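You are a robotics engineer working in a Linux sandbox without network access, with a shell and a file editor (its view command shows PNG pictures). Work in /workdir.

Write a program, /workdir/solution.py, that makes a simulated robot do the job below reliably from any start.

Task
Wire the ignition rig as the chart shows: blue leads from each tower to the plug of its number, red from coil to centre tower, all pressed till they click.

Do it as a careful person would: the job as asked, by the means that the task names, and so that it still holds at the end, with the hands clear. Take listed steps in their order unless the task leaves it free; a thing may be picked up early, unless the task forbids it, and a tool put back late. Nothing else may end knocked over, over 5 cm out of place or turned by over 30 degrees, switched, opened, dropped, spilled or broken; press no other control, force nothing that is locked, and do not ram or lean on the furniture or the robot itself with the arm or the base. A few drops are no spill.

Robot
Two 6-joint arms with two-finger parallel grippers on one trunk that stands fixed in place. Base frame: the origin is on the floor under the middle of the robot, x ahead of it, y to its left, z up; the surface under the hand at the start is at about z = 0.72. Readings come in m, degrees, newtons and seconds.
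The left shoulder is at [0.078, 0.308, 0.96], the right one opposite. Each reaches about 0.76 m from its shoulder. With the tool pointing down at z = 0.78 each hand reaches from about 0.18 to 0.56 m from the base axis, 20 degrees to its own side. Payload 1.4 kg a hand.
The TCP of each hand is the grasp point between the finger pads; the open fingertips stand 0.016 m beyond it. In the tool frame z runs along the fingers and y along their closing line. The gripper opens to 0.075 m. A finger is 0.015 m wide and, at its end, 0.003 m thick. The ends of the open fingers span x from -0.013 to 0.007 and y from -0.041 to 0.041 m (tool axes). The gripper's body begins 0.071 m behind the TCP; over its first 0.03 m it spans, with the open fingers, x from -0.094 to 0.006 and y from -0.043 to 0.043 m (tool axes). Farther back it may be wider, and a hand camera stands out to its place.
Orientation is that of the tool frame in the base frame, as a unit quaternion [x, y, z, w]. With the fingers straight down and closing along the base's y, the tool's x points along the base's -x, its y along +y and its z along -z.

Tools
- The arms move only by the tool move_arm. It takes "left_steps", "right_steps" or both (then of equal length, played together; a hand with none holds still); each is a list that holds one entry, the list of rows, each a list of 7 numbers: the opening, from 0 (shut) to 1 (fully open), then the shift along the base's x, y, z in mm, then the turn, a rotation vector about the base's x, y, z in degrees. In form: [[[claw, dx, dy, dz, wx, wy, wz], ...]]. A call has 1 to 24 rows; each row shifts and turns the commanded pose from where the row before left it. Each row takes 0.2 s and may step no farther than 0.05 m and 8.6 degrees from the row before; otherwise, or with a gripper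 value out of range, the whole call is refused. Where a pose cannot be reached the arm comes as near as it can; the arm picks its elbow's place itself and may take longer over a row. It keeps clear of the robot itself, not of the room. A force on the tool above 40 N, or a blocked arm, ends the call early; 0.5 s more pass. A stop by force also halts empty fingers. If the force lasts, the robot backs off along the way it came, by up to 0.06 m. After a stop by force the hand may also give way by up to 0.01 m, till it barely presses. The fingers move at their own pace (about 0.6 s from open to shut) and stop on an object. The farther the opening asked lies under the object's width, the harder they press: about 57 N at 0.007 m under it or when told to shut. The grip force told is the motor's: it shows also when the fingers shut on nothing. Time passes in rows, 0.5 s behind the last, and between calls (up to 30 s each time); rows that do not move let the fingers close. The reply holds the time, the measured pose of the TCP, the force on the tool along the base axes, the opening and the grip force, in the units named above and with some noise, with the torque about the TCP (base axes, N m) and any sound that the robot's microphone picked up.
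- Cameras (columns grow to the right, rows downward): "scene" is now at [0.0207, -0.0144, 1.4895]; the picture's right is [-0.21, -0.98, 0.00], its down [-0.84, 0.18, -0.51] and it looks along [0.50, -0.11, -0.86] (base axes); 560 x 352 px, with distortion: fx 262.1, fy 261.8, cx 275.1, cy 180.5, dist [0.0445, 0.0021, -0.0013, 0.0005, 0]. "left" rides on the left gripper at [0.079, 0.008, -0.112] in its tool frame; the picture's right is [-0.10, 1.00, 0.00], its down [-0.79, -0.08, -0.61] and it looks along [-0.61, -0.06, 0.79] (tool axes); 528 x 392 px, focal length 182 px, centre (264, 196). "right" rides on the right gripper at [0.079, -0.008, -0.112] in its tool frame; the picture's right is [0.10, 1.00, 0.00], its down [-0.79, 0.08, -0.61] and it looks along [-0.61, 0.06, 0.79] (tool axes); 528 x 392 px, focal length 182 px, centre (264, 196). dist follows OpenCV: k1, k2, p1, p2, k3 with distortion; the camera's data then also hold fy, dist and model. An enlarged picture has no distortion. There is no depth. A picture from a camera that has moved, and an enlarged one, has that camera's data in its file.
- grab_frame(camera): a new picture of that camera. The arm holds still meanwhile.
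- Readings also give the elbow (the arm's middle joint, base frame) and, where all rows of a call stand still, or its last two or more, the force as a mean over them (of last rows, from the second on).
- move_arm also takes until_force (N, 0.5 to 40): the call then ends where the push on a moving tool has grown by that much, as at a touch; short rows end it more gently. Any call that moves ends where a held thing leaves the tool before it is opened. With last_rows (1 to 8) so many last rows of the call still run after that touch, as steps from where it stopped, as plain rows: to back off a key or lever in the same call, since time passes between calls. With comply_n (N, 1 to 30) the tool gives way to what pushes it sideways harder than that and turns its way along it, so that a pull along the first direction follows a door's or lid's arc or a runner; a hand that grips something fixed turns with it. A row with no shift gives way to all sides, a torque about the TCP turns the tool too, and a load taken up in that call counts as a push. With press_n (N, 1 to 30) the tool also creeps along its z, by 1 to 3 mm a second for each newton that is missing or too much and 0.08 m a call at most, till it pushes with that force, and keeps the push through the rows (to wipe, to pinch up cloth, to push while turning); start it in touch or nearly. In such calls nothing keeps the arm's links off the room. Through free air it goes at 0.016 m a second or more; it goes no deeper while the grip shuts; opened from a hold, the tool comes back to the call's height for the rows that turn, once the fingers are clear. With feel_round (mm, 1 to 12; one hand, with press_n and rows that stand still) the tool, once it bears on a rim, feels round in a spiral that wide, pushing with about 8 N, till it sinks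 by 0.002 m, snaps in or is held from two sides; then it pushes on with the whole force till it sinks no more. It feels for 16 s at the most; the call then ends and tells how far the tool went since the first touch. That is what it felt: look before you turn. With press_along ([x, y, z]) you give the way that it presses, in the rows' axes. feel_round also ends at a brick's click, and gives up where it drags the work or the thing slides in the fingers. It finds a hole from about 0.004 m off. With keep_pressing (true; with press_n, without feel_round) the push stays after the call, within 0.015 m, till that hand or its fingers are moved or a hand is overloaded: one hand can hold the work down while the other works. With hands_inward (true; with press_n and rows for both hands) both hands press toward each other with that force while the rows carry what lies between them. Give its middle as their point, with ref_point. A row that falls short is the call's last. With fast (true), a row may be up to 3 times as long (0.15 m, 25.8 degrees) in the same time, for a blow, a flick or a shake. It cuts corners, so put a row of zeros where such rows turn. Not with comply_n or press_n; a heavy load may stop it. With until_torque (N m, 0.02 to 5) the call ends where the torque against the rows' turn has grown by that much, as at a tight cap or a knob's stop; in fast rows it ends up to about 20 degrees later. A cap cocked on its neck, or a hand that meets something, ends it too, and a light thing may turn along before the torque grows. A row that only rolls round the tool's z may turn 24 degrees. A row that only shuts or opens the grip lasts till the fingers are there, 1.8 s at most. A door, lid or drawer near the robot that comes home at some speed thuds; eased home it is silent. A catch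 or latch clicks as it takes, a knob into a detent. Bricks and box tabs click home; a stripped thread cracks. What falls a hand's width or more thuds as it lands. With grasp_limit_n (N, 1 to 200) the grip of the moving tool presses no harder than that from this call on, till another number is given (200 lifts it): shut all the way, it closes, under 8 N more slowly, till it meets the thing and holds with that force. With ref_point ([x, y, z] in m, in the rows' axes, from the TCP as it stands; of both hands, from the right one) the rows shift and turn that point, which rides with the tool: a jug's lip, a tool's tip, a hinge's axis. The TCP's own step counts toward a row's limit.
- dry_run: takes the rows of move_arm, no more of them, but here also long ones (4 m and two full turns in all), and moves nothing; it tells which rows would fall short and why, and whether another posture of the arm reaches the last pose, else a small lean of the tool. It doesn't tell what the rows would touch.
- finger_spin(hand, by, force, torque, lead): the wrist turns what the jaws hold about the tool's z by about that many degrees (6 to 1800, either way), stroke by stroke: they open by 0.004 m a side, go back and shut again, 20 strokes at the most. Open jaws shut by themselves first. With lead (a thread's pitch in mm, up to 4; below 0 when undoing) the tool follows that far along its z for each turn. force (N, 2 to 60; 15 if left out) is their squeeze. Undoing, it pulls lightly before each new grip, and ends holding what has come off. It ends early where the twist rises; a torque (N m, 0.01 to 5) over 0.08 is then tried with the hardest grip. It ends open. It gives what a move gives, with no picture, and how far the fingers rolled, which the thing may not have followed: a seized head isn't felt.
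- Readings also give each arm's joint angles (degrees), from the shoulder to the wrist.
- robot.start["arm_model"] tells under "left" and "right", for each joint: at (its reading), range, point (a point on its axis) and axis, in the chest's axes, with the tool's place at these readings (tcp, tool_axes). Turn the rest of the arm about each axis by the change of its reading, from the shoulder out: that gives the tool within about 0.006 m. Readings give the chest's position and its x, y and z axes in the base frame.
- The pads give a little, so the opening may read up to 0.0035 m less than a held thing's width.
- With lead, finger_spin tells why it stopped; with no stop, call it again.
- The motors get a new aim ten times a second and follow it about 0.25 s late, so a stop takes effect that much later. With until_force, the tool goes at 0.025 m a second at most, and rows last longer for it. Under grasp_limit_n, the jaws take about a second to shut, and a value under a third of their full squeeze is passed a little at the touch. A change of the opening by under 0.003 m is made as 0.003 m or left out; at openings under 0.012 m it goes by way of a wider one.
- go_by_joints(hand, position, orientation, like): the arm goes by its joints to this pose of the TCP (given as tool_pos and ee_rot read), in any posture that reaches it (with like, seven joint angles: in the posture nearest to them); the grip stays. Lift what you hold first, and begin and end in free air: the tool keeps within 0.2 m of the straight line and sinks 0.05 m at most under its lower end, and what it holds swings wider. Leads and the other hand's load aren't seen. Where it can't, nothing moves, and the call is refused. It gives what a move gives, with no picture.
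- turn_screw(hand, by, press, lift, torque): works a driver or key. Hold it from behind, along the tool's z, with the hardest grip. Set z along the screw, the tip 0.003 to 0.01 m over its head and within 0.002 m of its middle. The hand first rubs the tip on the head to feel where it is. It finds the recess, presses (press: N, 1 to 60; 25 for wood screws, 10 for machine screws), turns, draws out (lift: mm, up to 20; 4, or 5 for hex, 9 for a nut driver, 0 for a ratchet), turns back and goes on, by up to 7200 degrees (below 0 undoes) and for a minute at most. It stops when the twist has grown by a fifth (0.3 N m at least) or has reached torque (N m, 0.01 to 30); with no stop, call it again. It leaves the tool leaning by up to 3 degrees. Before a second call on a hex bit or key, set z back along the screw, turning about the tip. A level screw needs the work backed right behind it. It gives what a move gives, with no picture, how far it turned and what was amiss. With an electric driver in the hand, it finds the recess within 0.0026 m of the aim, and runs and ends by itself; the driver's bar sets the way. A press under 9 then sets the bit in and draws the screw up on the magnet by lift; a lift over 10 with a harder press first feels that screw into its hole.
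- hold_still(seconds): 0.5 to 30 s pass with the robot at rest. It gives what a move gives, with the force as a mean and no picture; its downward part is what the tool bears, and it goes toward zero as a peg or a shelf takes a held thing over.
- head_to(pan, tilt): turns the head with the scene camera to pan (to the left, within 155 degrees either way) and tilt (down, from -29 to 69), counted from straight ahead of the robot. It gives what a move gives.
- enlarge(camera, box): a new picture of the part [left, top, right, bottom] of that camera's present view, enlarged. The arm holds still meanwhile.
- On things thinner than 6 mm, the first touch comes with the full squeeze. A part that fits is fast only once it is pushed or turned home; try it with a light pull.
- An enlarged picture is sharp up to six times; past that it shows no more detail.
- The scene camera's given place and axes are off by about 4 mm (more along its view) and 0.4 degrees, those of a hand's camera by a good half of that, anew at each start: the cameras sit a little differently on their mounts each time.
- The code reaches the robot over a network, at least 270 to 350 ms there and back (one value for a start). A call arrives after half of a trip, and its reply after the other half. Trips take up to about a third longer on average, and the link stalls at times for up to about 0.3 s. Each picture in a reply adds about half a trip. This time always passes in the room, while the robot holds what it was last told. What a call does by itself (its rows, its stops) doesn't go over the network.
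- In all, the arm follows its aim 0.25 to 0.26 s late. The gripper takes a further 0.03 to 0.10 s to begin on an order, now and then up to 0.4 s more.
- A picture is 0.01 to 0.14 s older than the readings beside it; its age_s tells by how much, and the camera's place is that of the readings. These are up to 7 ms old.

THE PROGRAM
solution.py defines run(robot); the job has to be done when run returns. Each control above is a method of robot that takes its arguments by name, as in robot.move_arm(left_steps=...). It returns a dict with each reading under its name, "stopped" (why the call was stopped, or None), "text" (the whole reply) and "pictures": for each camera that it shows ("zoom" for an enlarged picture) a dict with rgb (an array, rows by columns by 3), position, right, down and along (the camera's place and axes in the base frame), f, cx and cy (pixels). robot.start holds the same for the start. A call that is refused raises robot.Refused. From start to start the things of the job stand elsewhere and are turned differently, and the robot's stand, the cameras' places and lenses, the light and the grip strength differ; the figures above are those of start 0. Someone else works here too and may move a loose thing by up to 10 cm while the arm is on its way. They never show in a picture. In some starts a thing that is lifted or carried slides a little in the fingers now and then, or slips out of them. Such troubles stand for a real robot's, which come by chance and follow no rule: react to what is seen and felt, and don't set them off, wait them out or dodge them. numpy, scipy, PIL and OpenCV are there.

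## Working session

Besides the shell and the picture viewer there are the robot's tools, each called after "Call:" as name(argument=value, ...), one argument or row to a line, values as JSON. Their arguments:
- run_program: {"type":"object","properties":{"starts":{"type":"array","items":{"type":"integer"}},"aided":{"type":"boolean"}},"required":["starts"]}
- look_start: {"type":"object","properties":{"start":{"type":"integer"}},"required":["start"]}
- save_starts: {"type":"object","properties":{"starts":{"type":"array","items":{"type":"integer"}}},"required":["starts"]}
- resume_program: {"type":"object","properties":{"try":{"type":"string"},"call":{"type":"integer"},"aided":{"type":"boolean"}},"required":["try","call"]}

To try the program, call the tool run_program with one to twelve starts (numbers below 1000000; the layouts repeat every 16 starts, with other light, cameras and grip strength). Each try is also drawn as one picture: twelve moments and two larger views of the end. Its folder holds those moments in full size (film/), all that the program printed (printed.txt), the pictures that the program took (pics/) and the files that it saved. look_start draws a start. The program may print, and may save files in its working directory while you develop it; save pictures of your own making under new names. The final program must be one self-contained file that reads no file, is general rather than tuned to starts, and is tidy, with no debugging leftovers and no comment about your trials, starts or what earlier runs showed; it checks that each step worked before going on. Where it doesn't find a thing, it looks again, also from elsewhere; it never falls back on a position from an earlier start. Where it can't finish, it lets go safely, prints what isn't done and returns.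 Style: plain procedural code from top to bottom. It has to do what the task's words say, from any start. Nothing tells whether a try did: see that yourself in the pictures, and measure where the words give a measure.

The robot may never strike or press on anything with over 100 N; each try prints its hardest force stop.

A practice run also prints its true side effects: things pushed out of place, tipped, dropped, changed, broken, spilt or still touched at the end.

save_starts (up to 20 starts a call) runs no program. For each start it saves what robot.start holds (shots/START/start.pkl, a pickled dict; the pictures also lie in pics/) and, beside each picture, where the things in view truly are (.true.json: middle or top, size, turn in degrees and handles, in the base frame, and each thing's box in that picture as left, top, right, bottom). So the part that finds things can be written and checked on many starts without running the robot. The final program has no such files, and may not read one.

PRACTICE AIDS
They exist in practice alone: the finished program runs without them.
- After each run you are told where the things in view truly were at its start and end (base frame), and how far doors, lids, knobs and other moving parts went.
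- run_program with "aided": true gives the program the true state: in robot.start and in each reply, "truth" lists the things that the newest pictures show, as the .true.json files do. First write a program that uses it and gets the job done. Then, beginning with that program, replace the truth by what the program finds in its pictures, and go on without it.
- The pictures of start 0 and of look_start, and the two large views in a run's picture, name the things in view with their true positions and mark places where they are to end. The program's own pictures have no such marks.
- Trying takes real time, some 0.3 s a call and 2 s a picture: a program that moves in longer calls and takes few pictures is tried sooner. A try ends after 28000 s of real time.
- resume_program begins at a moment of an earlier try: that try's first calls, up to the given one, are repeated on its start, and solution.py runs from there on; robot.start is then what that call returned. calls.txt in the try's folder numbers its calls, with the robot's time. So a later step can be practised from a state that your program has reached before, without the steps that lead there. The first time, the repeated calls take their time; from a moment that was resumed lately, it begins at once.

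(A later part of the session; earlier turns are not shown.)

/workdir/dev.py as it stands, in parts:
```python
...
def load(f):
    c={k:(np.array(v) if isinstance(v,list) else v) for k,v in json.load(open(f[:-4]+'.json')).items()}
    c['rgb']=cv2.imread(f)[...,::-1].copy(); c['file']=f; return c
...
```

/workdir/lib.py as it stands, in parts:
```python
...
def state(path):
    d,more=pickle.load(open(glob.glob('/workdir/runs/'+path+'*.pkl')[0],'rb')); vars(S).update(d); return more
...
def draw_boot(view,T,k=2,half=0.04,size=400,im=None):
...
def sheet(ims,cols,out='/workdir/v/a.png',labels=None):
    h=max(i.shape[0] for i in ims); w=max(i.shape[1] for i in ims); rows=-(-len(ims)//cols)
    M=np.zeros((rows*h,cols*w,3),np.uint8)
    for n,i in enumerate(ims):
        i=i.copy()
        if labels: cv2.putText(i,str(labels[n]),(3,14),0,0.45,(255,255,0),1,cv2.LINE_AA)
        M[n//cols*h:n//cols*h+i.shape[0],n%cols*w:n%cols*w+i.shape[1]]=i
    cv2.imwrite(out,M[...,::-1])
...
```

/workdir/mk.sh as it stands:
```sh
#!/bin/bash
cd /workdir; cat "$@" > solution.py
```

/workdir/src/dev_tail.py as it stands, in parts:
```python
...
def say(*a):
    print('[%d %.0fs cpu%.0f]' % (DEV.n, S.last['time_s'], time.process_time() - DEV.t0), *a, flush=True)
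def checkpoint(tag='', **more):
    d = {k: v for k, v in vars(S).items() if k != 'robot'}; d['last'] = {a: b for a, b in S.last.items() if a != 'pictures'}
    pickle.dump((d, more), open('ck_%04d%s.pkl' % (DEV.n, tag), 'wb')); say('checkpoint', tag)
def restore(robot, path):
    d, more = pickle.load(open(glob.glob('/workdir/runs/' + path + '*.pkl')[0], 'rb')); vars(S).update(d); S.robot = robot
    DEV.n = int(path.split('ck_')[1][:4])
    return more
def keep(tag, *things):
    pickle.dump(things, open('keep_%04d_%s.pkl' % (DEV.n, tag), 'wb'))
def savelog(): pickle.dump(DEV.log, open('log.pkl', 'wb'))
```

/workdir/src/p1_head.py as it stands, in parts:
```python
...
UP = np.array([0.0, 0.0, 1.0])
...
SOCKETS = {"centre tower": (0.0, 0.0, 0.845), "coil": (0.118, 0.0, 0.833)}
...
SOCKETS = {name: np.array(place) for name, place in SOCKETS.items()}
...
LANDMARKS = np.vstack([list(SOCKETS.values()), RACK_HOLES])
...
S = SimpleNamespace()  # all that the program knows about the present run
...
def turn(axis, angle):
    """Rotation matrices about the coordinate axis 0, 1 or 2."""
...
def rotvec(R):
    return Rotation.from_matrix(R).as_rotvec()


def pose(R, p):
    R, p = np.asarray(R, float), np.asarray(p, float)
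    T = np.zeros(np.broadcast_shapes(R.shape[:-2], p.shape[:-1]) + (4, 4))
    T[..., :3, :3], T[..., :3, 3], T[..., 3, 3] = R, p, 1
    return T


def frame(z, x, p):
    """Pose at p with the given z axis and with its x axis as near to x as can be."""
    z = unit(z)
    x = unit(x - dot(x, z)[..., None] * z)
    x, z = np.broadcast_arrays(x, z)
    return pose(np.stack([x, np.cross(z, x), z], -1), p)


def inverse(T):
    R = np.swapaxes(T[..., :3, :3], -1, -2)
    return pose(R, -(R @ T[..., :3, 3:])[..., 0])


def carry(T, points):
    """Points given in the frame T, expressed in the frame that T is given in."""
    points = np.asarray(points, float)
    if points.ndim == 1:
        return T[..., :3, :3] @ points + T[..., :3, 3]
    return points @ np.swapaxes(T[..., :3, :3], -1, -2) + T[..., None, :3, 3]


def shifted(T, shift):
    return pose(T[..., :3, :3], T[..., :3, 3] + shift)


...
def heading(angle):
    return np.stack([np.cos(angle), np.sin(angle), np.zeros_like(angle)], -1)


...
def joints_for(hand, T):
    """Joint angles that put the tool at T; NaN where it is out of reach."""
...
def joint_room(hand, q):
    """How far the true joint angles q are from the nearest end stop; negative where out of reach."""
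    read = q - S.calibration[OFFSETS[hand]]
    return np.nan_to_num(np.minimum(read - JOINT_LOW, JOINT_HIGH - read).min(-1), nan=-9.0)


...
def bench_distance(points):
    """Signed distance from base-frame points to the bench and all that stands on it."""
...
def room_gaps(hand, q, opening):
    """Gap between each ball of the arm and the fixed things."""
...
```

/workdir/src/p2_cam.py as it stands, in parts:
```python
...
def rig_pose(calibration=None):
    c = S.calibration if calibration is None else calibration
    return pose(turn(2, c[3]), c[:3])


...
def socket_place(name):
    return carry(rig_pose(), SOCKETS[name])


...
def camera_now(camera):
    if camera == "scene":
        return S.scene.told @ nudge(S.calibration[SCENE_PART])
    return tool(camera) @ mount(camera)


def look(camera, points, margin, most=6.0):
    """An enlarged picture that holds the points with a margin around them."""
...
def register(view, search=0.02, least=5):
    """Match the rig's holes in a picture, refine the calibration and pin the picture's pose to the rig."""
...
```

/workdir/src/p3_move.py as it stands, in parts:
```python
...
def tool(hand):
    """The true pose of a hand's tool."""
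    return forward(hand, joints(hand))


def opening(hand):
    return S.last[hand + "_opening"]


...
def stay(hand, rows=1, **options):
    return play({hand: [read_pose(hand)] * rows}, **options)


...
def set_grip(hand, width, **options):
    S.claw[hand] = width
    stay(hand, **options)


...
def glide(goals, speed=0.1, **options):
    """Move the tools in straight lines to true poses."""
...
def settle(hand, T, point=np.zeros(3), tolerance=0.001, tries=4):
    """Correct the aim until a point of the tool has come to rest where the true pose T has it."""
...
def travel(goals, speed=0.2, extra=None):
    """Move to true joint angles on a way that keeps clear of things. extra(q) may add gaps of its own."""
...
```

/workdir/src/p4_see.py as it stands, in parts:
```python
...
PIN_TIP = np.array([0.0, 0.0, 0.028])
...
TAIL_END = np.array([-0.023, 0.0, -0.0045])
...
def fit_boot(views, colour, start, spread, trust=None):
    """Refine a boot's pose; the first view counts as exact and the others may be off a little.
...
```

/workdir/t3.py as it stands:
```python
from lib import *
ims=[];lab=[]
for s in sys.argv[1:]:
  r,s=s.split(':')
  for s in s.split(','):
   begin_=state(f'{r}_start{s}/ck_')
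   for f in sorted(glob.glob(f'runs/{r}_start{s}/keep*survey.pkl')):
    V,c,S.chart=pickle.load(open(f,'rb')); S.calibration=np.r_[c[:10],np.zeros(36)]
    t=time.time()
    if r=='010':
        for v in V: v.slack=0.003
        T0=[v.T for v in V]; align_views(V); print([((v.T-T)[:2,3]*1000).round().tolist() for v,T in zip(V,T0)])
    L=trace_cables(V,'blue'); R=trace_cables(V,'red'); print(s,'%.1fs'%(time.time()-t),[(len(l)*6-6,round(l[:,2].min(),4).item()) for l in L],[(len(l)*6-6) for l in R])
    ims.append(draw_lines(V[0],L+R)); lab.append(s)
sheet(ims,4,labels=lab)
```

Call:
run_program(
  starts=[0,1,3,4,6,9],
)

```text
start 0: the program ran to its end; ended at 175 s after 68 calls; force stops 0; side effects: none; picture: runs/012_start0/film.png
truly, at the start (base frame, m): blue ignition lead middle [0.459, 0.083, 0.751]; black boot middle [0.393, 0.079, 0.731], turned -73.0 degrees; black boot middle [0.549, 0.088, 0.727], turned -96.0 degrees; blue ignition lead middle [0.484, 0.154, 0.73]; black boot middle [0.384, 0.166, 0.728], turned 104.0 degrees; black boot middle [0.573, 0.143, 0.728], turned 17.0 degrees; blue ignition lead middle [0.533, 0.12, 0.747]; black boot middle [0.404, 0.13, 0.738], turned -51.0 degrees; black boot middle [0.674, 0.146, 0.73], turned 87.0 degrees; blue ignition lead middle [0.564, -0.359, 0.736]; black boot middle [0.403, -0.362, 0.728], turned -56.0 degrees; black boot middle [0.687, -0.31, 0.728], turned 87.0 degrees; blue ignition lead middle [0.527, -0.369, 0.736]; black boot middle [0.468, -0.448, 0.729], turned -61.0 degrees; black boot middle [0.587, -0.297, 0.729], turned 138.0 degrees; blue ignition lead middle [0.534, -0.38, 0.732]
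truly, at the end (base frame, m): blue ignition lead middle [0.459, 0.083, 0.751]; black boot middle [0.393, 0.079, 0.731], turned -73.0 degrees; black boot middle [0.549, 0.088, 0.727], turned -96.0 degrees; blue ignition lead middle [0.484, 0.154, 0.73]; black boot middle [0.384, 0.166, 0.728], turned 104.0 degrees; black boot middle [0.573, 0.143, 0.728], turned 17.0 degrees; blue ignition lead middle [0.533, 0.12, 0.747]; black boot middle [0.404, 0.13, 0.738], turned -51.0 degrees; black boot middle [0.674, 0.146, 0.73], turned 87.0 degrees; blue ignition lead middle [0.564, -0.359, 0.736]; black boot middle [0.403, -0.362, 0.728], turned -56.0 degrees; black boot middle [0.687, -0.31, 0.728], turned 87.0 degrees; blue ignition lead middle [0.527, -0.369, 0.736]; black boot middle [0.468, -0.448, 0.729], turned -61.0 degrees; black boot middle [0.587, -0.297, 0.729], turned 138.0 degrees; blue ignition lead middle [0.534, -0.38, 0.732]
[8 7s cpu0] True [ 0.4251 -0.136  -0.0004 -0.0038]
[9 7s cpu0] [0.284 0.002 0.073 0.23 ]
[26 66s cpu1] True
[44 122s cpu1] True
[45 127s cpu1] checkpoint 
[55 145s cpu2] [0.0008, 0.0008, 0.0008, 0.003, 0.0008]
[66 168s cpu2] [0.0008, 0.0008, 0.0008, 0.0008, 0.0008]

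start 1: the program ran to its end; ended at 190 s after 73 calls; force stops 0; side effects: none; picture: runs/012_start1/film.png
truly, at the start (base frame, m): blue ignition lead middle [0.426, 0.066, 0.738]; black boot middle [0.273, 0.055, 0.746], turned -90.0 degrees; black boot middle [0.579, 0.055, 0.746], turned 90.0 degrees; blue ignition lead middle [0.515, 0.145, 0.74]; black boot middle [0.364, 0.112, 0.728], turned -160.0 degrees; black boot middle [0.633, 0.112, 0.728], turned 65.0 degrees; blue ignition lead middle [0.483, 0.061, 0.731]; black boot middle [0.387, 0.044, 0.729], turned -121.0 degrees; black boot middle [0.53, 0.014, 0.73], turned 45.0 degrees; blue ignition lead middle [0.496, -0.284, 0.725]; black boot middle [0.353, -0.352, 0.728], turned 9.0 degrees; black boot middle [0.601, -0.253, 0.728], turned -84.0 degrees; blue ignition lead middle [0.427, -0.456, 0.734]; black boot middle [0.309, -0.43, 0.728], turned -61.0 degrees; blue ignition lead middle [0.395, -0.35, 0.729]; black boot middle [0.253, -0.434, 0.728], turned -49.0 degrees
truly, at the end (base frame, m): blue ignition lead middle [0.426, 0.066, 0.738]; black boot middle [0.273, 0.055, 0.746], turned -90.0 degrees; black boot middle [0.579, 0.055, 0.746], turned 90.0 degrees; blue ignition lead middle [0.515, 0.145, 0.74]; black boot middle [0.364, 0.112, 0.728], turned -160.0 degrees; black boot middle [0.633, 0.112, 0.728], turned 65.0 degrees; blue ignition lead middle [0.483, 0.061, 0.731]; black boot middle [0.387, 0.044, 0.729], turned -121.0 degrees; black boot middle [0.53, 0.014, 0.73], turned 45.0 degrees; blue ignition lead middle [0.496, -0.284, 0.725]; black boot middle [0.353, -0.352, 0.728], turned 9.0 degrees; black boot middle [0.601, -0.253, 0.728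], turned -84.0 degrees; blue ignition lead middle [0.427, -0.456, 0.734]; black boot middle [0.309, -0.43, 0.728], turned -61.0 degrees; black boot middle [0.503, -0.376, 0.727], turned -62.0 degrees; blue ignition lead middle [0.395, -0.35, 0.729]
[8 7s cpu0] True [ 0.3735 -0.1305 -0.001   0.0048]
[9 7s cpu0] [ 0.276 -0.048  0.009  0.228]
[25 56s cpu1] True
[50 135s cpu1] True
[52 145s cpu1] checkpoint 
[61 160s cpu2] [0.0008, 0.0008, 0.0008, 0.0008, 0.0008]
[72 185s cpu2] [0.0008, 0.0008, 0.0008, 0.003, 0.003]

start 3: the program ran to its end; ended at 175 s after 67 calls; force stops 0; side effects: none; picture: runs/012_start3/film.png
truly, at the start (base frame, m): blue ignition lead middle [0.494, 0.113, 0.735]; black boot middle [0.358, 0.077, 0.728], turned -146.0 degrees; black boot middle [0.63, 0.076, 0.74], turned 24.0 degrees; blue ignition lead middle [0.407, 0.159, 0.735]; black boot middle [0.32, 0.146, 0.728], turned 58.0 degrees; black boot middle [0.507, 0.142, 0.728], turned 76.0 degrees; blue ignition lead middle [0.624, 0.065, 0.733]; black boot middle [0.586, -0.01, 0.727], turned 163.0 degrees; black boot middle [0.687, 0.193, 0.728], turned -89.0 degrees; blue ignition lead middle [0.452, -0.287, 0.727]; black boot middle [0.374, -0.286, 0.74], turned 90.0 degrees; black boot middle [0.546, -0.244, 0.729], turned -26.0 degrees; blue ignition lead middle [0.375, -0.345, 0.742]; black boot middle [0.312, -0.446, 0.729], turned 169.0 degrees; black boot middle [0.5, -0.321, 0.728], turned 164.0 degrees; blue ignition lead middle [0.302, -0.437, 0.733]
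truly, at the end (base frame, m): blue ignition lead middle [0.494, 0.113, 0.735]; black boot middle [0.358, 0.077, 0.728], turned -146.0 degrees; black boot middle [0.63, 0.076, 0.74], turned 24.0 degrees; blue ignition lead middle [0.407, 0.159, 0.735]; black boot middle [0.32, 0.146, 0.728], turned 58.0 degrees; black boot middle [0.507, 0.142, 0.728], turned 76.0 degrees; blue ignition lead middle [0.624, 0.065, 0.733]; black boot middle [0.586, -0.01, 0.727], turned 163.0 degrees; black boot middle [0.687, 0.193, 0.728], turned -89.0 degrees; blue ignition lead middle [0.452, -0.287, 0.727]; black boot middle [0.374, -0.286, 0.74], turned 90.0 degrees; black boot middle [0.546, -0.244, 0.729], turned -26.0 degrees; blue ignition lead middle [0.375, -0.345, 0.742]; black boot middle [0.312, -0.446, 0.729], turned 169.0 degrees; black boot middle [0.5, -0.321, 0.728], turned 164.0 degrees; blue ignition lead middle [0.302, -0.437, 0.733]
[8 8s cpu0] True [ 0.3732 -0.1333  0.0001 -0.0003]
[9 8s cpu0] [ 0.274 -0.028  0.017  0.228]
[26 65s cpu1] True
[46 125s cpu1] True
[47 130s cpu1] checkpoint 
[56 146s cpu2] [0.0008, 0.0008, 0.0008, 0.0008, 0.0008]
[66 168s cpu2] [0.0008, 0.0008, 0.0008, 0.0008, 0.0008]

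start 4: the program ran to its end; ended at 167 s after 67 calls; force stops 0; side effects: none; picture: runs/012_start4/film.png
truly, at the start (base frame, m): blue ignition lead middle [0.286, 0.362, 0.736]; black boot middle [0.238, 0.328, 0.728], turned 99.0 degrees; black boot middle [0.324, 0.452, 0.728], turned -143.0 degrees; blue ignition lead middle [0.456, 0.395, 0.752]; black boot middle [0.347, 0.394, 0.728], turned 42.0 degrees; black boot middle [0.442, 0.382, 0.732], turned 32.0 degrees; blue ignition lead middle [0.256, 0.479, 0.727]; black boot middle [0.19, 0.334, 0.73], turned -44.0 degrees; black boot middle [0.316, 0.621, 0.735], turned -23.0 degrees; blue ignition lead middle [0.613, 0.167, 0.725]; black boot middle [0.53, 0.028, 0.729], turned 121.0 degrees; black boot middle [0.65, 0.277, 0.728], turned -23.0 degrees; blue ignition lead middle [0.581, 0.093, 0.726]; black boot middle [0.551, -0.015, 0.728], turned -169.0 degrees; black boot middle [0.617, 0.225, 0.729], turned -120.0 degrees; blue ignition lead middle [0.675, 0.017, 0.718]
truly, at the end (base frame, m): blue ignition lead middle [0.286, 0.362, 0.736]; black boot middle [0.238, 0.328, 0.728], turned 99.0 degrees; black boot middle [0.324, 0.452, 0.728], turned -143.0 degrees; blue ignition lead middle [0.456, 0.395, 0.752]; black boot middle [0.347, 0.394, 0.728], turned 42.0 degrees; black boot middle [0.442, 0.382, 0.732], turned 32.0 degrees; blue ignition lead middle [0.256, 0.479, 0.727]; black boot middle [0.19, 0.334, 0.73], turned -44.0 degrees; black boot middle [0.316, 0.621, 0.735], turned -23.0 degrees; blue ignition lead middle [0.613, 0.167, 0.725]; black boot middle [0.53, 0.028, 0.729], turned 121.0 degrees; black boot middle [0.65, 0.277, 0.728],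 turned -23.0 degrees; blue ignition lead middle [0.581, 0.093, 0.726]; black boot middle [0.551, -0.015, 0.728], turned -169.0 degrees; black boot middle [0.617, 0.225, 0.729], turned -120.0 degrees; blue ignition lead middle [0.675, 0.017, 0.718]
[8 7s cpu0] True [0.3896 0.2062 0.0001 0.7886]
[9 7s cpu0] [ 0.264 -0.038  0.098  0.23 ]
[27 62s cpu1] True
[44 113s cpu1] True
[45 119s cpu1] checkpoint 
[54 135s cpu2] [0.0008, 0.003, 0.0008, 0.0008, 0.0008]
[65 158s cpu2] [0.0008, 0.0008, 0.0008, 0.0008, 0.0008]

start 6: the program ran to its end; ended at 147 s after 62 calls; force stops 0; side effects: none; picture: runs/012_start6/film.png
truly, at the start (base frame, m): blue ignition lead middle [0.558, 0.054, 0.73]; black boot middle [0.455, 0.026, 0.728], turned 131.0 degrees; black boot middle [0.602, 0.051, 0.728], turned 89.0 degrees; blue ignition lead middle [0.64, 0.103, 0.739]; black boot middle [0.486, 0.076, 0.732], turned -65.0 degrees; black boot middle [0.758, 0.175, 0.73], turned 123.0 degrees; blue ignition lead middle [0.585, 0.104, 0.735]; black boot middle [0.451, 0.101, 0.728], turned 90.0 degrees; black boot middle [0.728, 0.09, 0.729], turned 14.0 degrees; blue ignition lead middle [0.539, -0.439, 0.742]; black boot middle [0.484, -0.443, 0.727], turned -142.0 degrees; black boot middle [0.604, -0.384, 0.727], turned -38.0 degrees; blue ignition lead middle [0.626, -0.376, 0.739]; black boot middle [0.466, -0.393, 0.728], turned -28.0 degrees; black boot middle [0.734, -0.384, 0.728], turned 56.0 degrees; blue ignition lead middle [0.649, -0.441, 0.732]
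truly, at the end (base frame, m): blue ignition lead middle [0.558, 0.054, 0.73]; black boot middle [0.455, 0.026, 0.728], turned 131.0 degrees; black boot middle [0.602, 0.051, 0.728], turned 89.0 degrees; blue ignition lead middle [0.64, 0.103, 0.739]; black boot middle [0.486, 0.076, 0.732], turned -65.0 degrees; black boot middle [0.758, 0.175, 0.73], turned 123.0 degrees; blue ignition lead middle [0.585, 0.104, 0.735]; black boot middle [0.451, 0.101, 0.728], turned 90.0 degrees; black boot middle [0.728, 0.09, 0.729], turned 14.0 degrees; blue ignition lead middle [0.539, -0.439, 0.742]; black boot middle [0.484, -0.443, 0.727], turned -142.0 degrees; black boot middle [0.604, -0.384, 0.727], turned -38.0 degrees; blue ignition lead middle [0.626, -0.376, 0.739]; black boot middle [0.466, -0.393, 0.728], turned -28.0 degrees; black boot middle [0.734, -0.384, 0.728], turned 56.0 degrees; blue ignition lead middle [0.649, -0.441, 0.732]
[8 7s cpu0] True [ 0.4698 -0.1804  0.0001 -0.0002]
[9 7s cpu0] [ 0.281 -0.006  0.117  0.23 ]
[25 54s cpu1] True
[40 98s cpu1] True
[41 102s cpu1] checkpoint 
[50 117s cpu2] [0.0008, 0.0008, 0.0008, 0.0008, 0.003]
[60 138s cpu2] [0.0008, 0.0008, 0.0008, 0.003, 0.0008]

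start 9: the program ran to its end; ended at 151 s after 65 calls; force stops 0; side effects: none; picture: runs/012_start9/film.png
truly, at the start (base frame, m): blue ignition lead middle [0.554, 0.066, 0.746]; black boot middle [0.548, 0.212, 0.736], turned -166.0 degrees; black boot middle [0.587, 0.04, 0.733], turned -79.0 degrees; blue ignition lead middle [0.574, 0.177, 0.733]; black boot middle [0.414, 0.201, 0.727], turned -69.0 degrees; black boot middle [0.689, 0.203, 0.728], turned 109.0 degrees; blue ignition lead middle [0.488, 0.25, 0.727]; black boot middle [0.383, 0.286, 0.728], turned 121.0 degrees; black boot middle [0.561, 0.276, 0.728], turned 44.0 degrees; blue ignition lead middle [0.509, -0.249, 0.754]; black boot middle [0.398, -0.249, 0.728], turned 51.0 degrees; blue ignition lead middle [0.469, -0.254, 0.735]; black boot middle [0.388, -0.293, 0.728], turned 133.0 degrees; black boot middle [0.595, -0.194, 0.728], turned 153.0 degrees; blue ignition lead middle [0.591, -0.265, 0.736]; black boot middle [0.459, -0.263, 0.728], turned 37.0 degrees
truly, at the end (base frame, m): blue ignition lead middle [0.554, 0.066, 0.746]; black boot middle [0.548, 0.212, 0.736], turned -166.0 degrees; black boot middle [0.587, 0.04, 0.733], turned -79.0 degrees; blue ignition lead middle [0.574, 0.177, 0.733]; black boot middle [0.414, 0.201, 0.727], turned -69.0 degrees; black boot middle [0.689, 0.203, 0.728], turned 109.0 degrees; blue ignition lead middle [0.488, 0.25, 0.727]; black boot middle [0.383, 0.286, 0.728], turned 121.0 degrees; black boot middle [0.561, 0.276, 0.728], turned 44.0 degrees; blue ignition lead middle [0.509, -0.249, 0.754]; black boot middle [0.398, -0.249, 0.728], turned 51.0 degrees; black boot middle [0.553, -0.234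, 0.728], turned -123.0 degrees; blue ignition lead middle [0.469, -0.254, 0.735]; black boot middle [0.388, -0.293, 0.728], turned 133.0 degrees; black boot middle [0.595, -0.194, 0.728], turned 153.0 degrees; blue ignition lead middle [0.591, -0.265, 0.736]
[8 7s cpu0] True [ 0.4255 -0.0351 -0.0006  0.0019]
[9 7s cpu0] [ 0.276  0.028 -0.164  0.232]
[26 56s cpu1] True
[43 103s cpu1] True
[45 111s cpu1] checkpoint 
[54 125s cpu2] [0.0008, 0.0008, 0.0008, 0.0008, 0.0008]
[64 146s cpu2] [0.0008, 0.0008, 0.0008, 0.0008, 0.0008]
```

```bash
cd /workdir && sed -i 's/S.calibration=np.r_\[c\[:10\],np.zeros(36)\]/S.calibration=c if len(c)==46 else np.r_[c[:10],np.zeros(36)]/' t3.py && python3 t3.py 012:0,1,3,4,6,9
```

```text
0 1.2s [(306, 0.7339), (282, 0.7214), (204, 0.7219), (48, 0.7209)] [306, 102, 30, 48]
0 0.7s [(288, 0.7222), (294, 0.7231), (288, 0.7207), (90, 0.7788)] []
1 1.5s [(294, 0.721), (270, 0.7225), (198, 0.7214), (120, 0.7213), (174, 0.7214)] [78, 306, 30, 54, 36, 36, 30]
1 0.5s [(282, 0.7204), (294, 0.7221), (156, 0.7212)] []
3 1.2s [(306, 0.723), (156, 0.7211), (276, 0.7206), (126, 0.7244)] [126, 306, 132, 66, 72]
3 0.6s [(288, 0.7226), (234, 0.7276), (288, 0.7216)] []
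4 1.3s [(258, 0.7214), (150, 0.726), (204, 0.7216), (60, 0.7222), (150, 0.7224)] [306, 90, 42]
4 0.8s [(288, 0.721), (150, 0.7212), (30, 0.7249), (222, 0.7223), (42, 0.7236)] []
6 1.0s [(282, 0.7296), (192, 0.7249), (228, 0.7226), (54, 0.7241), (60, 0.7359)] [306, 66, 42]
6 0.7s [(246, 0.7226), (282, 0.7228), (306, 0.7224), (30, 0.7281)] []
9 1.2s [(288, 0.7211), (294, 0.7211), (162, 0.7301)] [66, 306, 42, 36, 156, 42]
9 0.7s [(288, 0.7224), (282, 0.725), (282, 0.7214)] []
```

View /workdir/v/a.png

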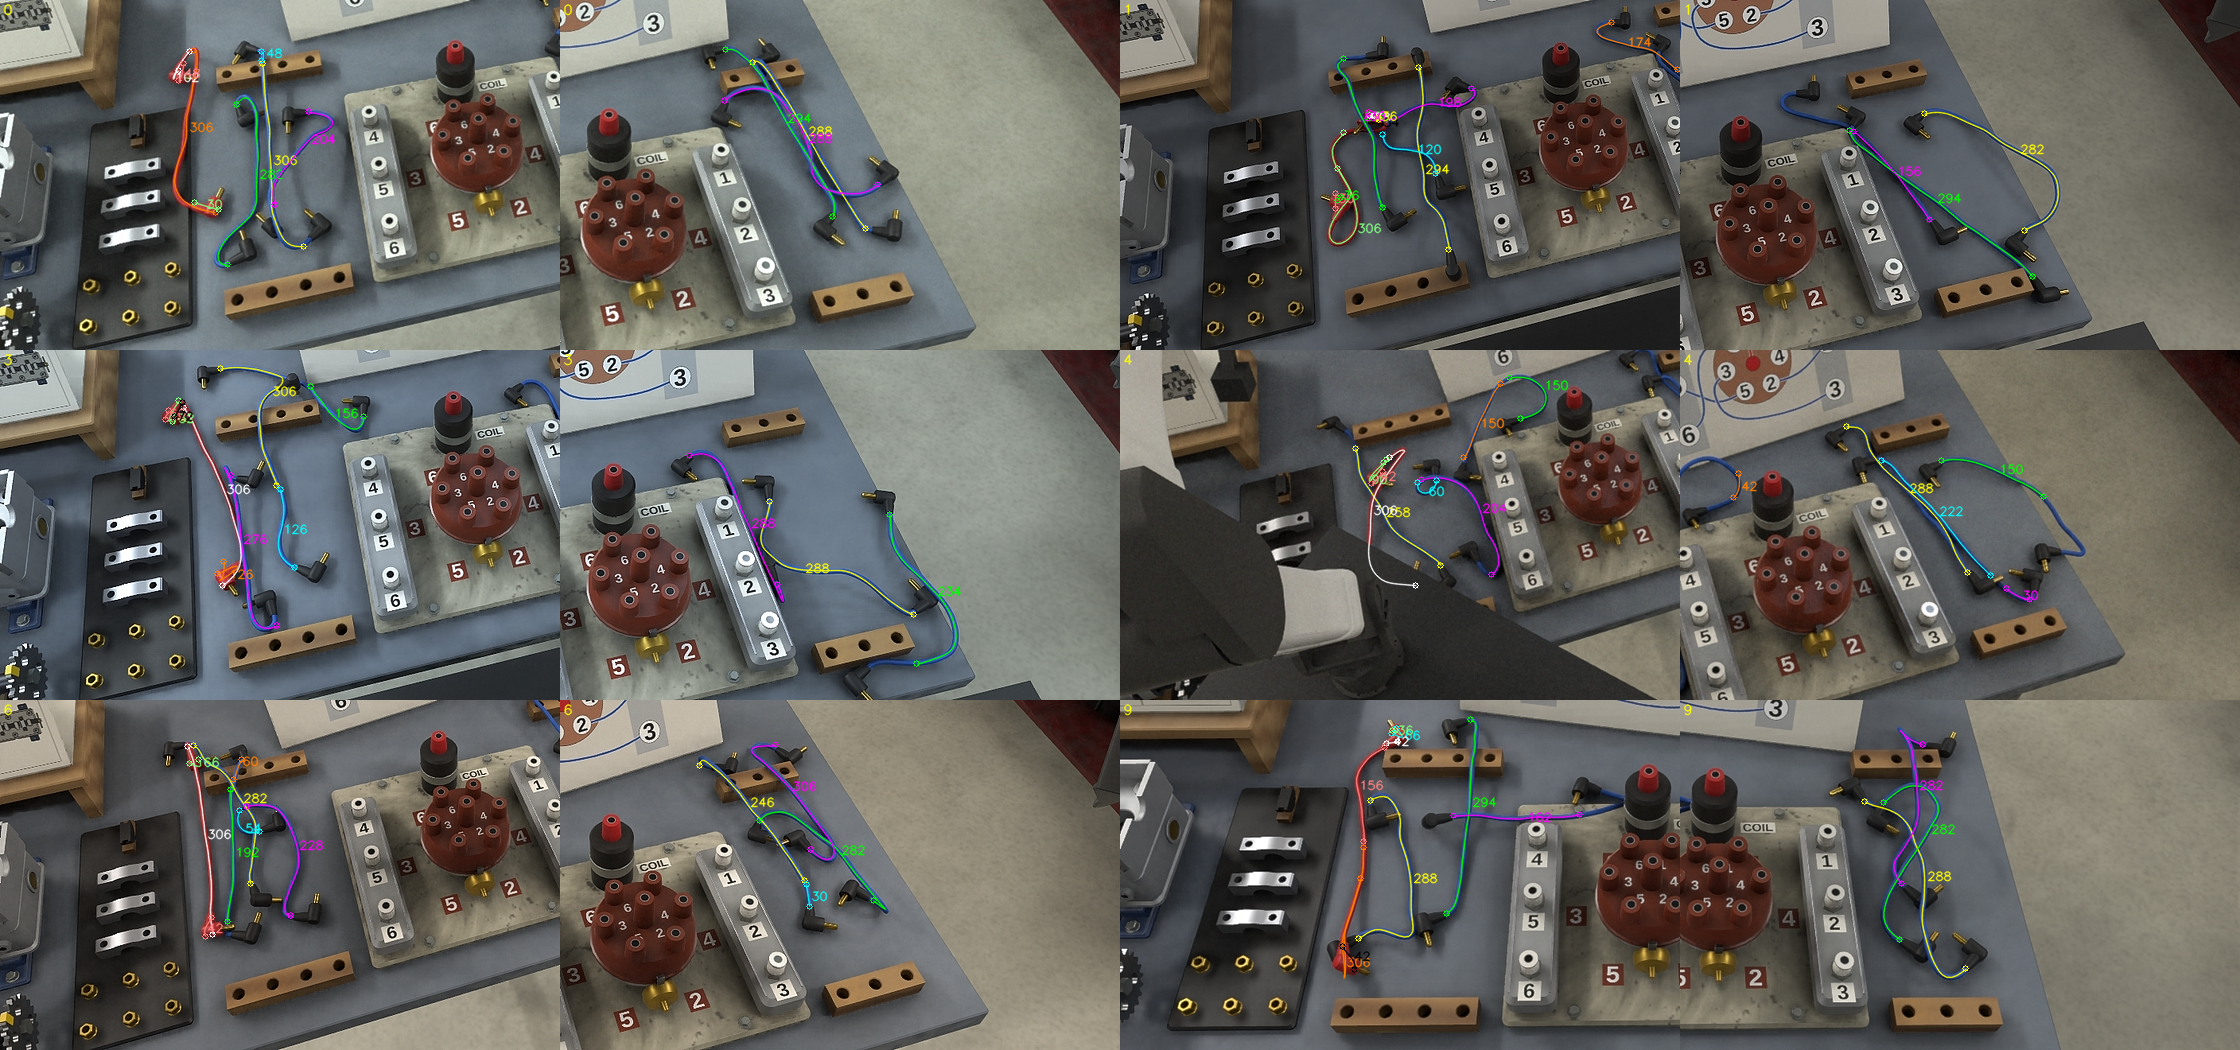

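```bash
cd /workdir && cat > t9.py <<'E'
from lib import *
state('012_start0/ck_'); S.calibration[10:]=0
def hold(th):  # tool pose in boot frame
    return inverse(pose(turn(1,th),[0,0,0.009]))
print(hold(0.5))
yaw=np.radians(np.arange(-180,180,10))
for el in (-30,0,30):
  for th in (0,20,35,50):
    out=[]
    for z in (1.0,1.05,1.1,1.15,1.2,1.3):
        row=[]
        for x in (0.35,0.45):
            pin=heading(yaw)*np.cos(np.radians(el))+UP*np.sin(np.radians(el))
            B=frame(pin,-UP,np.array([x,0.05,z]))
            T=B@hold(np.radians(th)); q=joints_for('left',T); ok=joint_room('left',q)>0.08
            ok[ok]&=room_gaps('left',q[ok],0.04).min(-1)>0.015
            row.append(int(ok.sum())*10)
        out.append(row)
    print('pin elev',el,'tilt',th,out)
# holder
for z in (1.15,1.2,1.25,1.3,1.35,1.4):
    o=[]
    for el in (-70,-50,-30,-10,10):
      r=[]
      for roll in (0,90):
        d=heading(yaw)*np.cos(np.radians(el))+UP*np.sin(np.radians(el))
        T=frame(d,-UP,np.array([0.4,0.05,z]))@pose(turn(2,np.radians(roll)),np.zeros(3))
        q=joints_for('right',T); r.append(int((joint_room('right',q)>0.08).sum())*10)
      o.append(r)
    print(z,o)
E
python3 t9.py
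```

```text
[[ 0.8776  0.     -0.4794  0.0043]
 [ 0.      1.      0.     -0.    ]
 [ 0.4794  0.      0.8776 -0.0079]
 [ 0.      0.      0.      1.    ]]
pin elev -30 tilt 0 [[150, 150], [130, 140], [130, 120], [110, 110], [90, 80], [0, 0]]
pin elev -30 tilt 20 [[130, 140], [130, 140], [130, 140], [130, 130], [120, 120], [110, 80]]
pin elev -30 tilt 35 [[90, 110], [110, 120], [110, 120], [110, 130], [110, 130], [110, 130]]
pin elev -30 tilt 50 [[0, 0], [0, 0], [50, 60], [70, 80], [90, 100], [110, 120]]
pin elev 0 tilt 0 [[110, 120], [110, 120], [110, 120], [110, 120], [110, 120], [110, 120]]
pin elev 0 tilt 20 [[0, 0], [0, 0], [50, 60], [70, 80], [90, 100], [110, 120]]
pin elev 0 tilt 35 [[0, 0], [0, 0], [0, 0], [0, 0], [30, 30], [90, 90]]
pin elev 0 tilt 50 [[0, 0], [0, 0], [0, 0], [0, 0], [0, 0], [20, 0]]
pin elev 30 tilt 0 [[0, 0], [0, 0], [0, 0], [30, 10], [60, 60], [90, 100]]
pin elev 30 tilt 20 [[0, 0], [0, 0], [0, 0], [0, 0], [0, 0], [20, 0]]
pin elev 30 tilt 35 [[0, 0], [0, 0], [0, 0], [0, 0], [0, 0], [0, 0]]
pin elev 30 tilt 50 [[0, 0], [0, 0], [0, 0], [0, 0], [0, 0], [0, 0]]
1.15 [[0, 0], [0, 50], [100, 80], [140, 110], [120, 110]]
1.2 [[0, 0], [0, 0], [60, 70], [120, 110], [120, 110]]
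1.25 [[0, 0], [0, 0], [0, 50], [100, 100], [140, 110]]
1.3 [[0, 0], [0, 0], [0, 0], [70, 90], [140, 120]]
1.35 [[0, 0], [0, 0], [0, 0], [0, 60], [120, 120]]
1.4 [[0, 0], [0, 0], [0, 0], [0, 0], [80, 120]]
```

```bash
cd /workdir && cat > t9.py <<'E'
from lib import *
state('012_start0/ck_'); S.calibration[10:]=0
def hold(th): return inverse(pose(turn(1,th),[0,0,0.009]))
yaw=np.radians(np.arange(-180,180,5))
TH=list(range(-40,60,10))
for rig in [(.424,-.084,0,0),(.424,-.136,0,0),(.479,-.133,0,0),(.47,-.18,0,0),(.374,-.13,0,0),(.426,-.035,0,0),(.39,.206,0,.785)]:
    S.calibration[:4]=rig; print(rig)
    for h,names in (('left',['tower 1','tower 2','tower 3','plug 4','plug 5','plug 6','centre tower','coil']),('right',['plug 1','plug 2','plug 3','tower 4','tower 5','tower 6','centre tower','coil'])):
        o=[]
        for n in names:
            S.plugged={k:1 for k in SOCKETS if k!=n and k not in('centre tower',)}
            B=frame(-UP,-heading(yaw),socket_place(n)+0.012*UP)
            tail=carry(B,np.array([[-.023,0,-.0045],[-.035,0,-.0045],[-.05,0,-.0045]]))
            tok=bench_distance(tail).min(-1)>0.005
            r=''
            for th in TH:
                T=B@hold(np.radians(th)); q=joints_for(h,T); q2=joints_for(h,shifted(T,0.03*UP))
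                ok=tok&(joint_room(h,q)>0.06)&(joint_room(h,q2)>0.06)
                if ok.any(): ok[ok]&=room_gaps(h,q[ok],0.024)[:,26:].min(-1)>0.006
                if ok.any(): ok[ok]&=room_gaps(h,q[ok],0.024)[:,:26].min(-1)>0.0
                c=int(ok.sum()); r+='.' if c==0 else str(min(9,(c+3)//4))
                if th==-10 or th==0: r+='|'
            o.append(n[0]+n[-1]+' '+r)
        print('  ',h[0],'  '.join(o))
E
python3 t9.py
```

```text
(0.424, -0.084, 0, 0)
   l t1 ....|.|..577  t2 2212|1|.5666  t3 2222|2|66655  p4 2223|4|99886  p5 3446|9|99999  p6 6789|9|99999  cr 3321|.|.5788  cl ....|.|...44
   r p1 2337|9|99876  p2 4458|9|99998  p3 7999|9|99999  t4 3348|8|88776  t5 3348|8|88776  t6 ...4|8|99999  cr 5567|9|99999  cl 2322|.|.6886
(0.424, -0.136, 0, 0)
   l t1 ....|.|...56  t2 111.|.|..455  t3 1111|.|.2444  p4 1111|.|.6776  p5 2445|9|99999  p6 5679|9|99999  cr 11..|.|..567  cl ....|.|....3
   r p1 3337|9|99875  p2 4479|9|99998  p3 7999|9|99997  t4 3449|9|88776  t5 3448|8|88776  t6 ..15|9|99999  cr 5679|9|99999  cl 3333|2|.8996
(0.479, -0.133, 0, 0)
   l t1 ....|.|...15  t2 1...|.|..144  t3 11..|.|..233  p4 11..|.|..465  p5 2333|3|.9999  p6 4557|9|99999  cr ....|.|...56  cl ....|.|.....
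   r p1 2223|6|99875  p2 3349|9|99998  p3 6799|9|99999  t4 3336|9|88776  t5 3336|8|87776  t6 ...2|3|99999  cr 4456|9|99999  cl 221.|.|..575
(0.47, -0.18, 0, 0)
   l t1 ....|.|....3  t2 ....|.|...24  t3 1...|.|...23  p4 1...|.|..255  p5 1222|.|.6788  p6 4445|7|99999  cr ....|.|...25  cl ....|.|.....
   r p1 2224|8|99875  p2 3349|9|99987  p3 6799|9|99999  t4 3347|9|98776  t5 3348|8|77766  t6 ..14|7|99999  cr 5567|9|99999  cl 2221|.|.4776
(0.374, -0.13, 0, 0)
   l t1 ....|.|..567  t2 2212|.|.5665  t3 2222|2|65555  p4 2223|6|99987  p5 3556|9|99999  p6 3699|9|99875  cr 3221|.|.5788  cl ....|.|...44
   r p1 3459|9|99875  p2 5689|9|99998  p3 7999|9|99764  t4 4459|8|88766  t5 4559|8|88775  t6 ..29|9|99999  cr 6799|9|99999  cl 4455|9|99997
(0.426, -0.035, 0, 0)
   l t1 ...1|.|.5788  t2 2224|4|87666  t3 2234|6|77666  p4 2224|7|99886  p5 3457|9|99999  p6 7899|9|99999  cr 3333|3|89998  cl 1...|.|..364
   r p1 2335|9|99886  p2 4459|9|99998  p3 7899|9|99999  t4 3336|8|87776  t5 3335|9|88776  t6 ...2|3|99999  cr 4556|9|99999  cl 121.|.|..675
(0.39, 0.206, 0, 0.785)
   l t1 .139|9|99999  t2 4469|9|88877  t3 3338|7|76655  p4 5879|9|99987  p5 4999|9|99865  p6 5789|9|76432  cr 6899|9|99999  cl 3679|9|99997
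   r p1 ....|.|....2  p2 11..|.|..466  p3 3333|3|99999  t4 ....|.|..145  t5 11..|.|..234  t6 ....|.|...14  cr 1...|.|...46  cl ....|.|.....
```

```bash
cd /workdir
cat > src/e8.py <<'E'
def F(h): return np.array(S.last.get(h + '_mean force', S.last[h + '_force']))
def tail_grip(lean, tilt):
    """tool pose in boot frame"""
    R = turn(0, lean) @ turn(1, -tilt)
    return pose(R, np.array([-0.0165, 0, -0.0045]) - R @ [-0.001, 0, 0.007])
def in_hand(h, guess):
    B = tool(h) @ guess
    v = look(h, carry(B, np.array([PIN_TIP, TAIL_END, -PIN_TIP / 2])), 0.012)
    B, sh = fit_boot([v], 'blue', B, np.r_[[0.002] * 3, [0.12] * 3], np.r_[[0.002] * 3, [0.3] * 3])
    keep('hand', v, B)
    G = inverse(tool(h)) @ B
    d = inverse(guess) @ G
    say('in hand', sh, d[:3, 3] * 1000, np.degrees(rotvec(d[:3, :3])))
    return G
def run(robot):
    restore(robot, '012_start1/ck_0052')
    h = 'left'
    hole = carry(rig_pose(), [-.109, .187, .742])
    B = frame(-UP, -heading(np.array(0.0)), hole + 0.012 * UP)
    S.claw[h] = 0.03
    G = tail_grip(np.radians(LEAN), 0.0); T = B @ G; print(T)
    T0 = T @ pose(np.eye(3), [0, 0, -0.05])
    print(travel({h: joints_for(h, T0)})); settle(h, T0)
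    v = look(h, B[:3, 3], 0.04); B2, sh = fit_boot([v], 'blue', B, np.r_[[0.002] * 3, [0.15] * 3], np.r_[0.003, 0.003, 0.002, [0.2] * 3]); keep('hand', v, B2)
    say(sh, (B2 - B)[:3, 3] * 1000, np.degrees(rotvec(B[:3, :3].T @ B2[:3, :3])))
    T = B2 @ G; glide({h: T}, 0.05); settle(h, T)
    set_grip(h, 0.0); say('grip', opening(h), S.last[h + '_grasp_force'], F(h))
    H = in_hand(h, inverse(G))
    glide({h: shifted(T, [0, 0, 0.085])}, 0.05)
    H = in_hand(h, H)
    p = socket_place('plug 6')
    B = frame(-UP, -heading(np.array(0.0)), p + (0.028 + 0.006) * UP)
    T = B @ inverse(H); glide({h: T}, 0.05); settle(h, T)
    v = look(h, carry(rig_pose(), LANDMARKS[:14]), 0.02); print(register(v))
    err = v.T @ inverse(camera_now(h)); p = carry(inverse(err), socket_place('plug 6')); say('err', (p - socket_place('plug 6')) * 1000)
    B = frame(-UP, -heading(np.array(0.0)), p + (0.028 + 0.004) * UP)
    T = B @ inverse(H); glide({h: T}, 0.05); settle(h, T, carry(H, PIN_TIP), 0.0005)
    look(h, p + [0, 0, 0.015], 0.03); look('scene', p + [0, 0, 0.015], 0.03)
    checkpoint(H=H, p=p)
    def tip(): return (carry(tool(h) @ H, PIN_TIP) - p) * 1000
    say('tip', tip(), F(h))
    for f in (3, 6, 10, 15, 20, 28):
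        stay(h, 8, press_n=f, press_along=[0, 0, -1]); say('press', f, tip(), F(h), opening(h)); H = in_hand(h, H); say('tip', tip())
        if 'heard' in S.last: break
    checkpoint(H=H, p=p)
    for f in (2, 2):
        stay(h, 8, press_n=f, press_along=[0, 0, -1]); say('ease', f, tip(), F(h), opening(h))
    set_grip(h, 0.025); say('open', tip(), F(h))
    glide({h: tool(h) @ pose(np.eye(3), [0, 0, -0.05])}); look(h, p + [0, 0, 0.015], 0.03)
    savelog()
LEAN = 40
E
./mk.sh src/p[1-5]_*.py src/dev_tail.py src/e8.py; python3 -c "
from lib import *
print(frame(-UP,-heading(np.array(0.)),np.zeros(3))[:3,:3]@turn(0,.7)@UP)"
```

```text
[ 0.     -0.6442 -0.7648]
```

Call:
resume_program(
  try="012_start1",
  call=52,
)

```text
start 1: the program ran to its end; ended at 202 s after 42 calls; force stops 0; side effects: none; picture: runs/013_start1/film.png
truly, at the start (base frame, m): blue ignition lead middle [0.426, 0.066, 0.738]; black boot middle [0.273, 0.055, 0.746], turned -90.0 degrees; black boot middle [0.579, 0.055, 0.746], turned 90.0 degrees; blue ignition lead middle [0.515, 0.145, 0.74]; black boot middle [0.364, 0.112, 0.728], turned -160.0 degrees; black boot middle [0.633, 0.112, 0.728], turned 65.0 degrees; blue ignition lead middle [0.483, 0.061, 0.731]; black boot middle [0.387, 0.044, 0.729], turned -121.0 degrees; black boot middle [0.53, 0.014, 0.73], turned 45.0 degrees; blue ignition lead middle [0.496, -0.284, 0.725]; black boot middle [0.353, -0.352, 0.728], turned 9.0 degrees; black boot middle [0.601, -0.253, 0.728], turned -84.0 degrees; blue ignition lead middle [0.427, -0.456, 0.734]; black boot middle [0.309, -0.43, 0.728], turned -61.0 degrees; blue ignition lead middle [0.395, -0.35, 0.729]; black boot middle [0.253,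 -0.434, 0.728], turned -49.0 degrees
truly, at the end (base frame, m): blue ignition lead middle [0.432, 0.041, 0.751]; black boot middle [0.305, -0.01, 0.803], turned -72.0 degrees; black boot middle [0.578, 0.055, 0.746], turned 96.0 degrees; blue ignition lead middle [0.515, 0.144, 0.739]; black boot middle [0.364, 0.112, 0.728], turned -159.0 degrees; black boot middle [0.633, 0.112, 0.728], turned 80.0 degrees; blue ignition lead middle [0.493, 0.042, 0.733]; black boot middle [0.389, 0.033, 0.733], turned 124.0 degrees; black boot middle [0.545, -0.003, 0.73], turned 22.0 degrees; blue ignition lead middle [0.496, -0.284, 0.725]; black boot middle [0.353, -0.352, 0.728], turned 9.0 degrees; black boot middle [0.601, -0.253, 0.728], turned -84.0 degrees; blue ignition lead middle [0.427, -0.456, 0.734]; black boot middle [0.309, -0.43, 0.728], turned -61.0 degrees; black boot middle [0.503, -0.376, 0.727], turned -62.0 degrees; blue ignition lead middle [0.395, -0.35, 0.729]
[[-1.      0.      0.      0.2882]
 [ 0.      0.766  -0.6428  0.0548]
 [ 0.     -0.6428 -0.766   0.762 ]
 [ 0.      0.      0.      1.    ]]
True
[58 154s cpu0] [0.5864] [1.2767 1.1916 0.5449] [ 8.4154 -2.4473  2.983 ]
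[64 161s cpu0] grip 0.01 57.7 [-1.46  4.35  7.25]
[65 161s cpu0] in hand [0.4007] [1.958  0.8047 0.7439] [ 1.3346 -3.4584 -4.4263]
[67 165s cpu0] in hand [0.7342] [-0.1416  0.3574 -1.2186] [-7.8703  4.8078  2.733 ]
False
[70 169s cpu0] err [-0.483  -0.4777 -0.0489]
[77 174s cpu0] checkpoint 
[77 174s cpu0] tip [3.0249 0.0061 3.7328] [-2.7  1.3 -1.4]
[78 178s cpu0] press 3 [ 0.1572 -1.0801 -2.0495] [-0.23  3.05  4.74] 0.0097
[79 178s cpu0] in hand [0.611] [ 0.7408  0.41   -0.492 ] [1.2617 1.311  2.4433]
[79 178s cpu0] tip [-1.2314 -1.2617 -1.5239]
[80 181s cpu0] press 6 [-1.6052 -1.2867 -2.2314] [2.62 7.33 8.57] 0.0097
[81 181s cpu0] in hand [0.629] [-0.0553  0.2236 -0.0589] [-1.6701  1.5176 -0.2652]
[81 181s cpu0] tip [-2.2436 -0.2161 -2.174 ]
[82 184s cpu0] press 10 [-2.3222 -0.3567 -2.4506] [ 1.88  9.05 12.29] 0.0097
[83 184s cpu1] in hand [0.6176] [-0.0354 -0.2745  0.5219] [ 2.083  -2.1036  0.2429]
[83 184s cpu1] tip [-1.3506 -1.7027 -2.9787]
[84 187s cpu1] press 15 [-1.4434 -2.3816 -3.9173] [ 3.39 13.05 16.05] 0.0097
[85 187s cpu1] in hand [0.6104] [ 0.1027  0.3483 -0.0716] [-0.2508  0.3694  0.8184]
[85 187s cpu1] tip [-1.7023 -1.8935 -3.8663]
[86 190s cpu1] press 20 [-1.9015 -3.2355 -4.8394] [ 3.05 17.22 20.96] 0.0097
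[87 190s cpu1] in hand [0.6251] [ 0.108   0.4906 -1.0469] [-2.0277  0.7341  0.4984]
[87 190s cpu1] tip [-2.22   -1.6507 -3.8712]
[88 193s cpu1] press 28 [  0.7033 -17.1193 -10.232 ] [ 2.59 13.31 21.8 ] 0.0105
[89 193s cpu1] in hand [0.5625] [-1.5959  1.2665 -0.8587] [-30.3829   7.0497  -1.3739]
[89 193s cpu1] tip [ 0.2636 -1.2133 -7.0789]
[89 193s cpu1] checkpoint 
[90 196s cpu1] ease 2 [ 2.7011  0.603  -8.1628] [ 1.07 -0.97  7.71] 0.0103
[91 198s cpu1] ease 2 [ 2.1752  0.1811 -8.1817] [ 0.87 -2.26  7.  ] 0.0103
[92 200s cpu1] open [  7.0771   5.2648 -15.7369] [-0.7  -0.84  5.56]
```

```bash
cd /workdir && cat > t9.py <<'E'
from lib import *
r=sys.argv[1]
ims=[];lab=[]
for f in sorted(glob.glob(f'runs/{r}/keep*hand.pkl')):
    v,B=pickle.load(open(f,'rb')); ims.append(draw_boot(v,B,size=330)); lab.append(f[-13:-9])
for n in sys.argv[2:]:
    f=glob.glob(f'runs/{r}/pics/{int(n):03d}_*.png')[0]; ims.append(cv2.resize(cv2.imread(f)[...,::-1],None,fx=.6,fy=.6)); lab.append(n)
sheet(ims,5,labels=lab)
E
ls runs/013_start1/pics | head -50 | tr '\n' ' '; python3 t9.py 013_start1 70 76 77 94
```

```text
079_zoom.json 079_zoom.png 087_zoom.json 087_zoom.png 089_zoom.json 089_zoom.png 093_zoom.json 093_zoom.png 099_zoom.json 099_zoom.png 100_zoom.json 100_zoom.png 103_zoom.json 103_zoom.png 105_zoom.json 105_zoom.png 107_zoom.json 107_zoom.png 109_zoom.json 109_zoom.png 112_zoom.json 112_zoom.png 114_zoom.json 114_zoom.png 120_zoom.json 120_zoom.png Traceback (most recent call last):
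  File "/workdir/t9.py", line 7, in <module>
    f=glob.glob(f'runs/{r}/pics/{int(n):03d}_*.png')[0]; ims.append(cv2.resize(cv2.imread(f)[...,::-1],None,fx=.6,fy=.6)); lab.append(n)
      ~~~~~~~~~~~~~~~~~~~~~~~~~~~~~~~~~~~~~~~~~~~~~~^^^
IndexError: list index out of range
```

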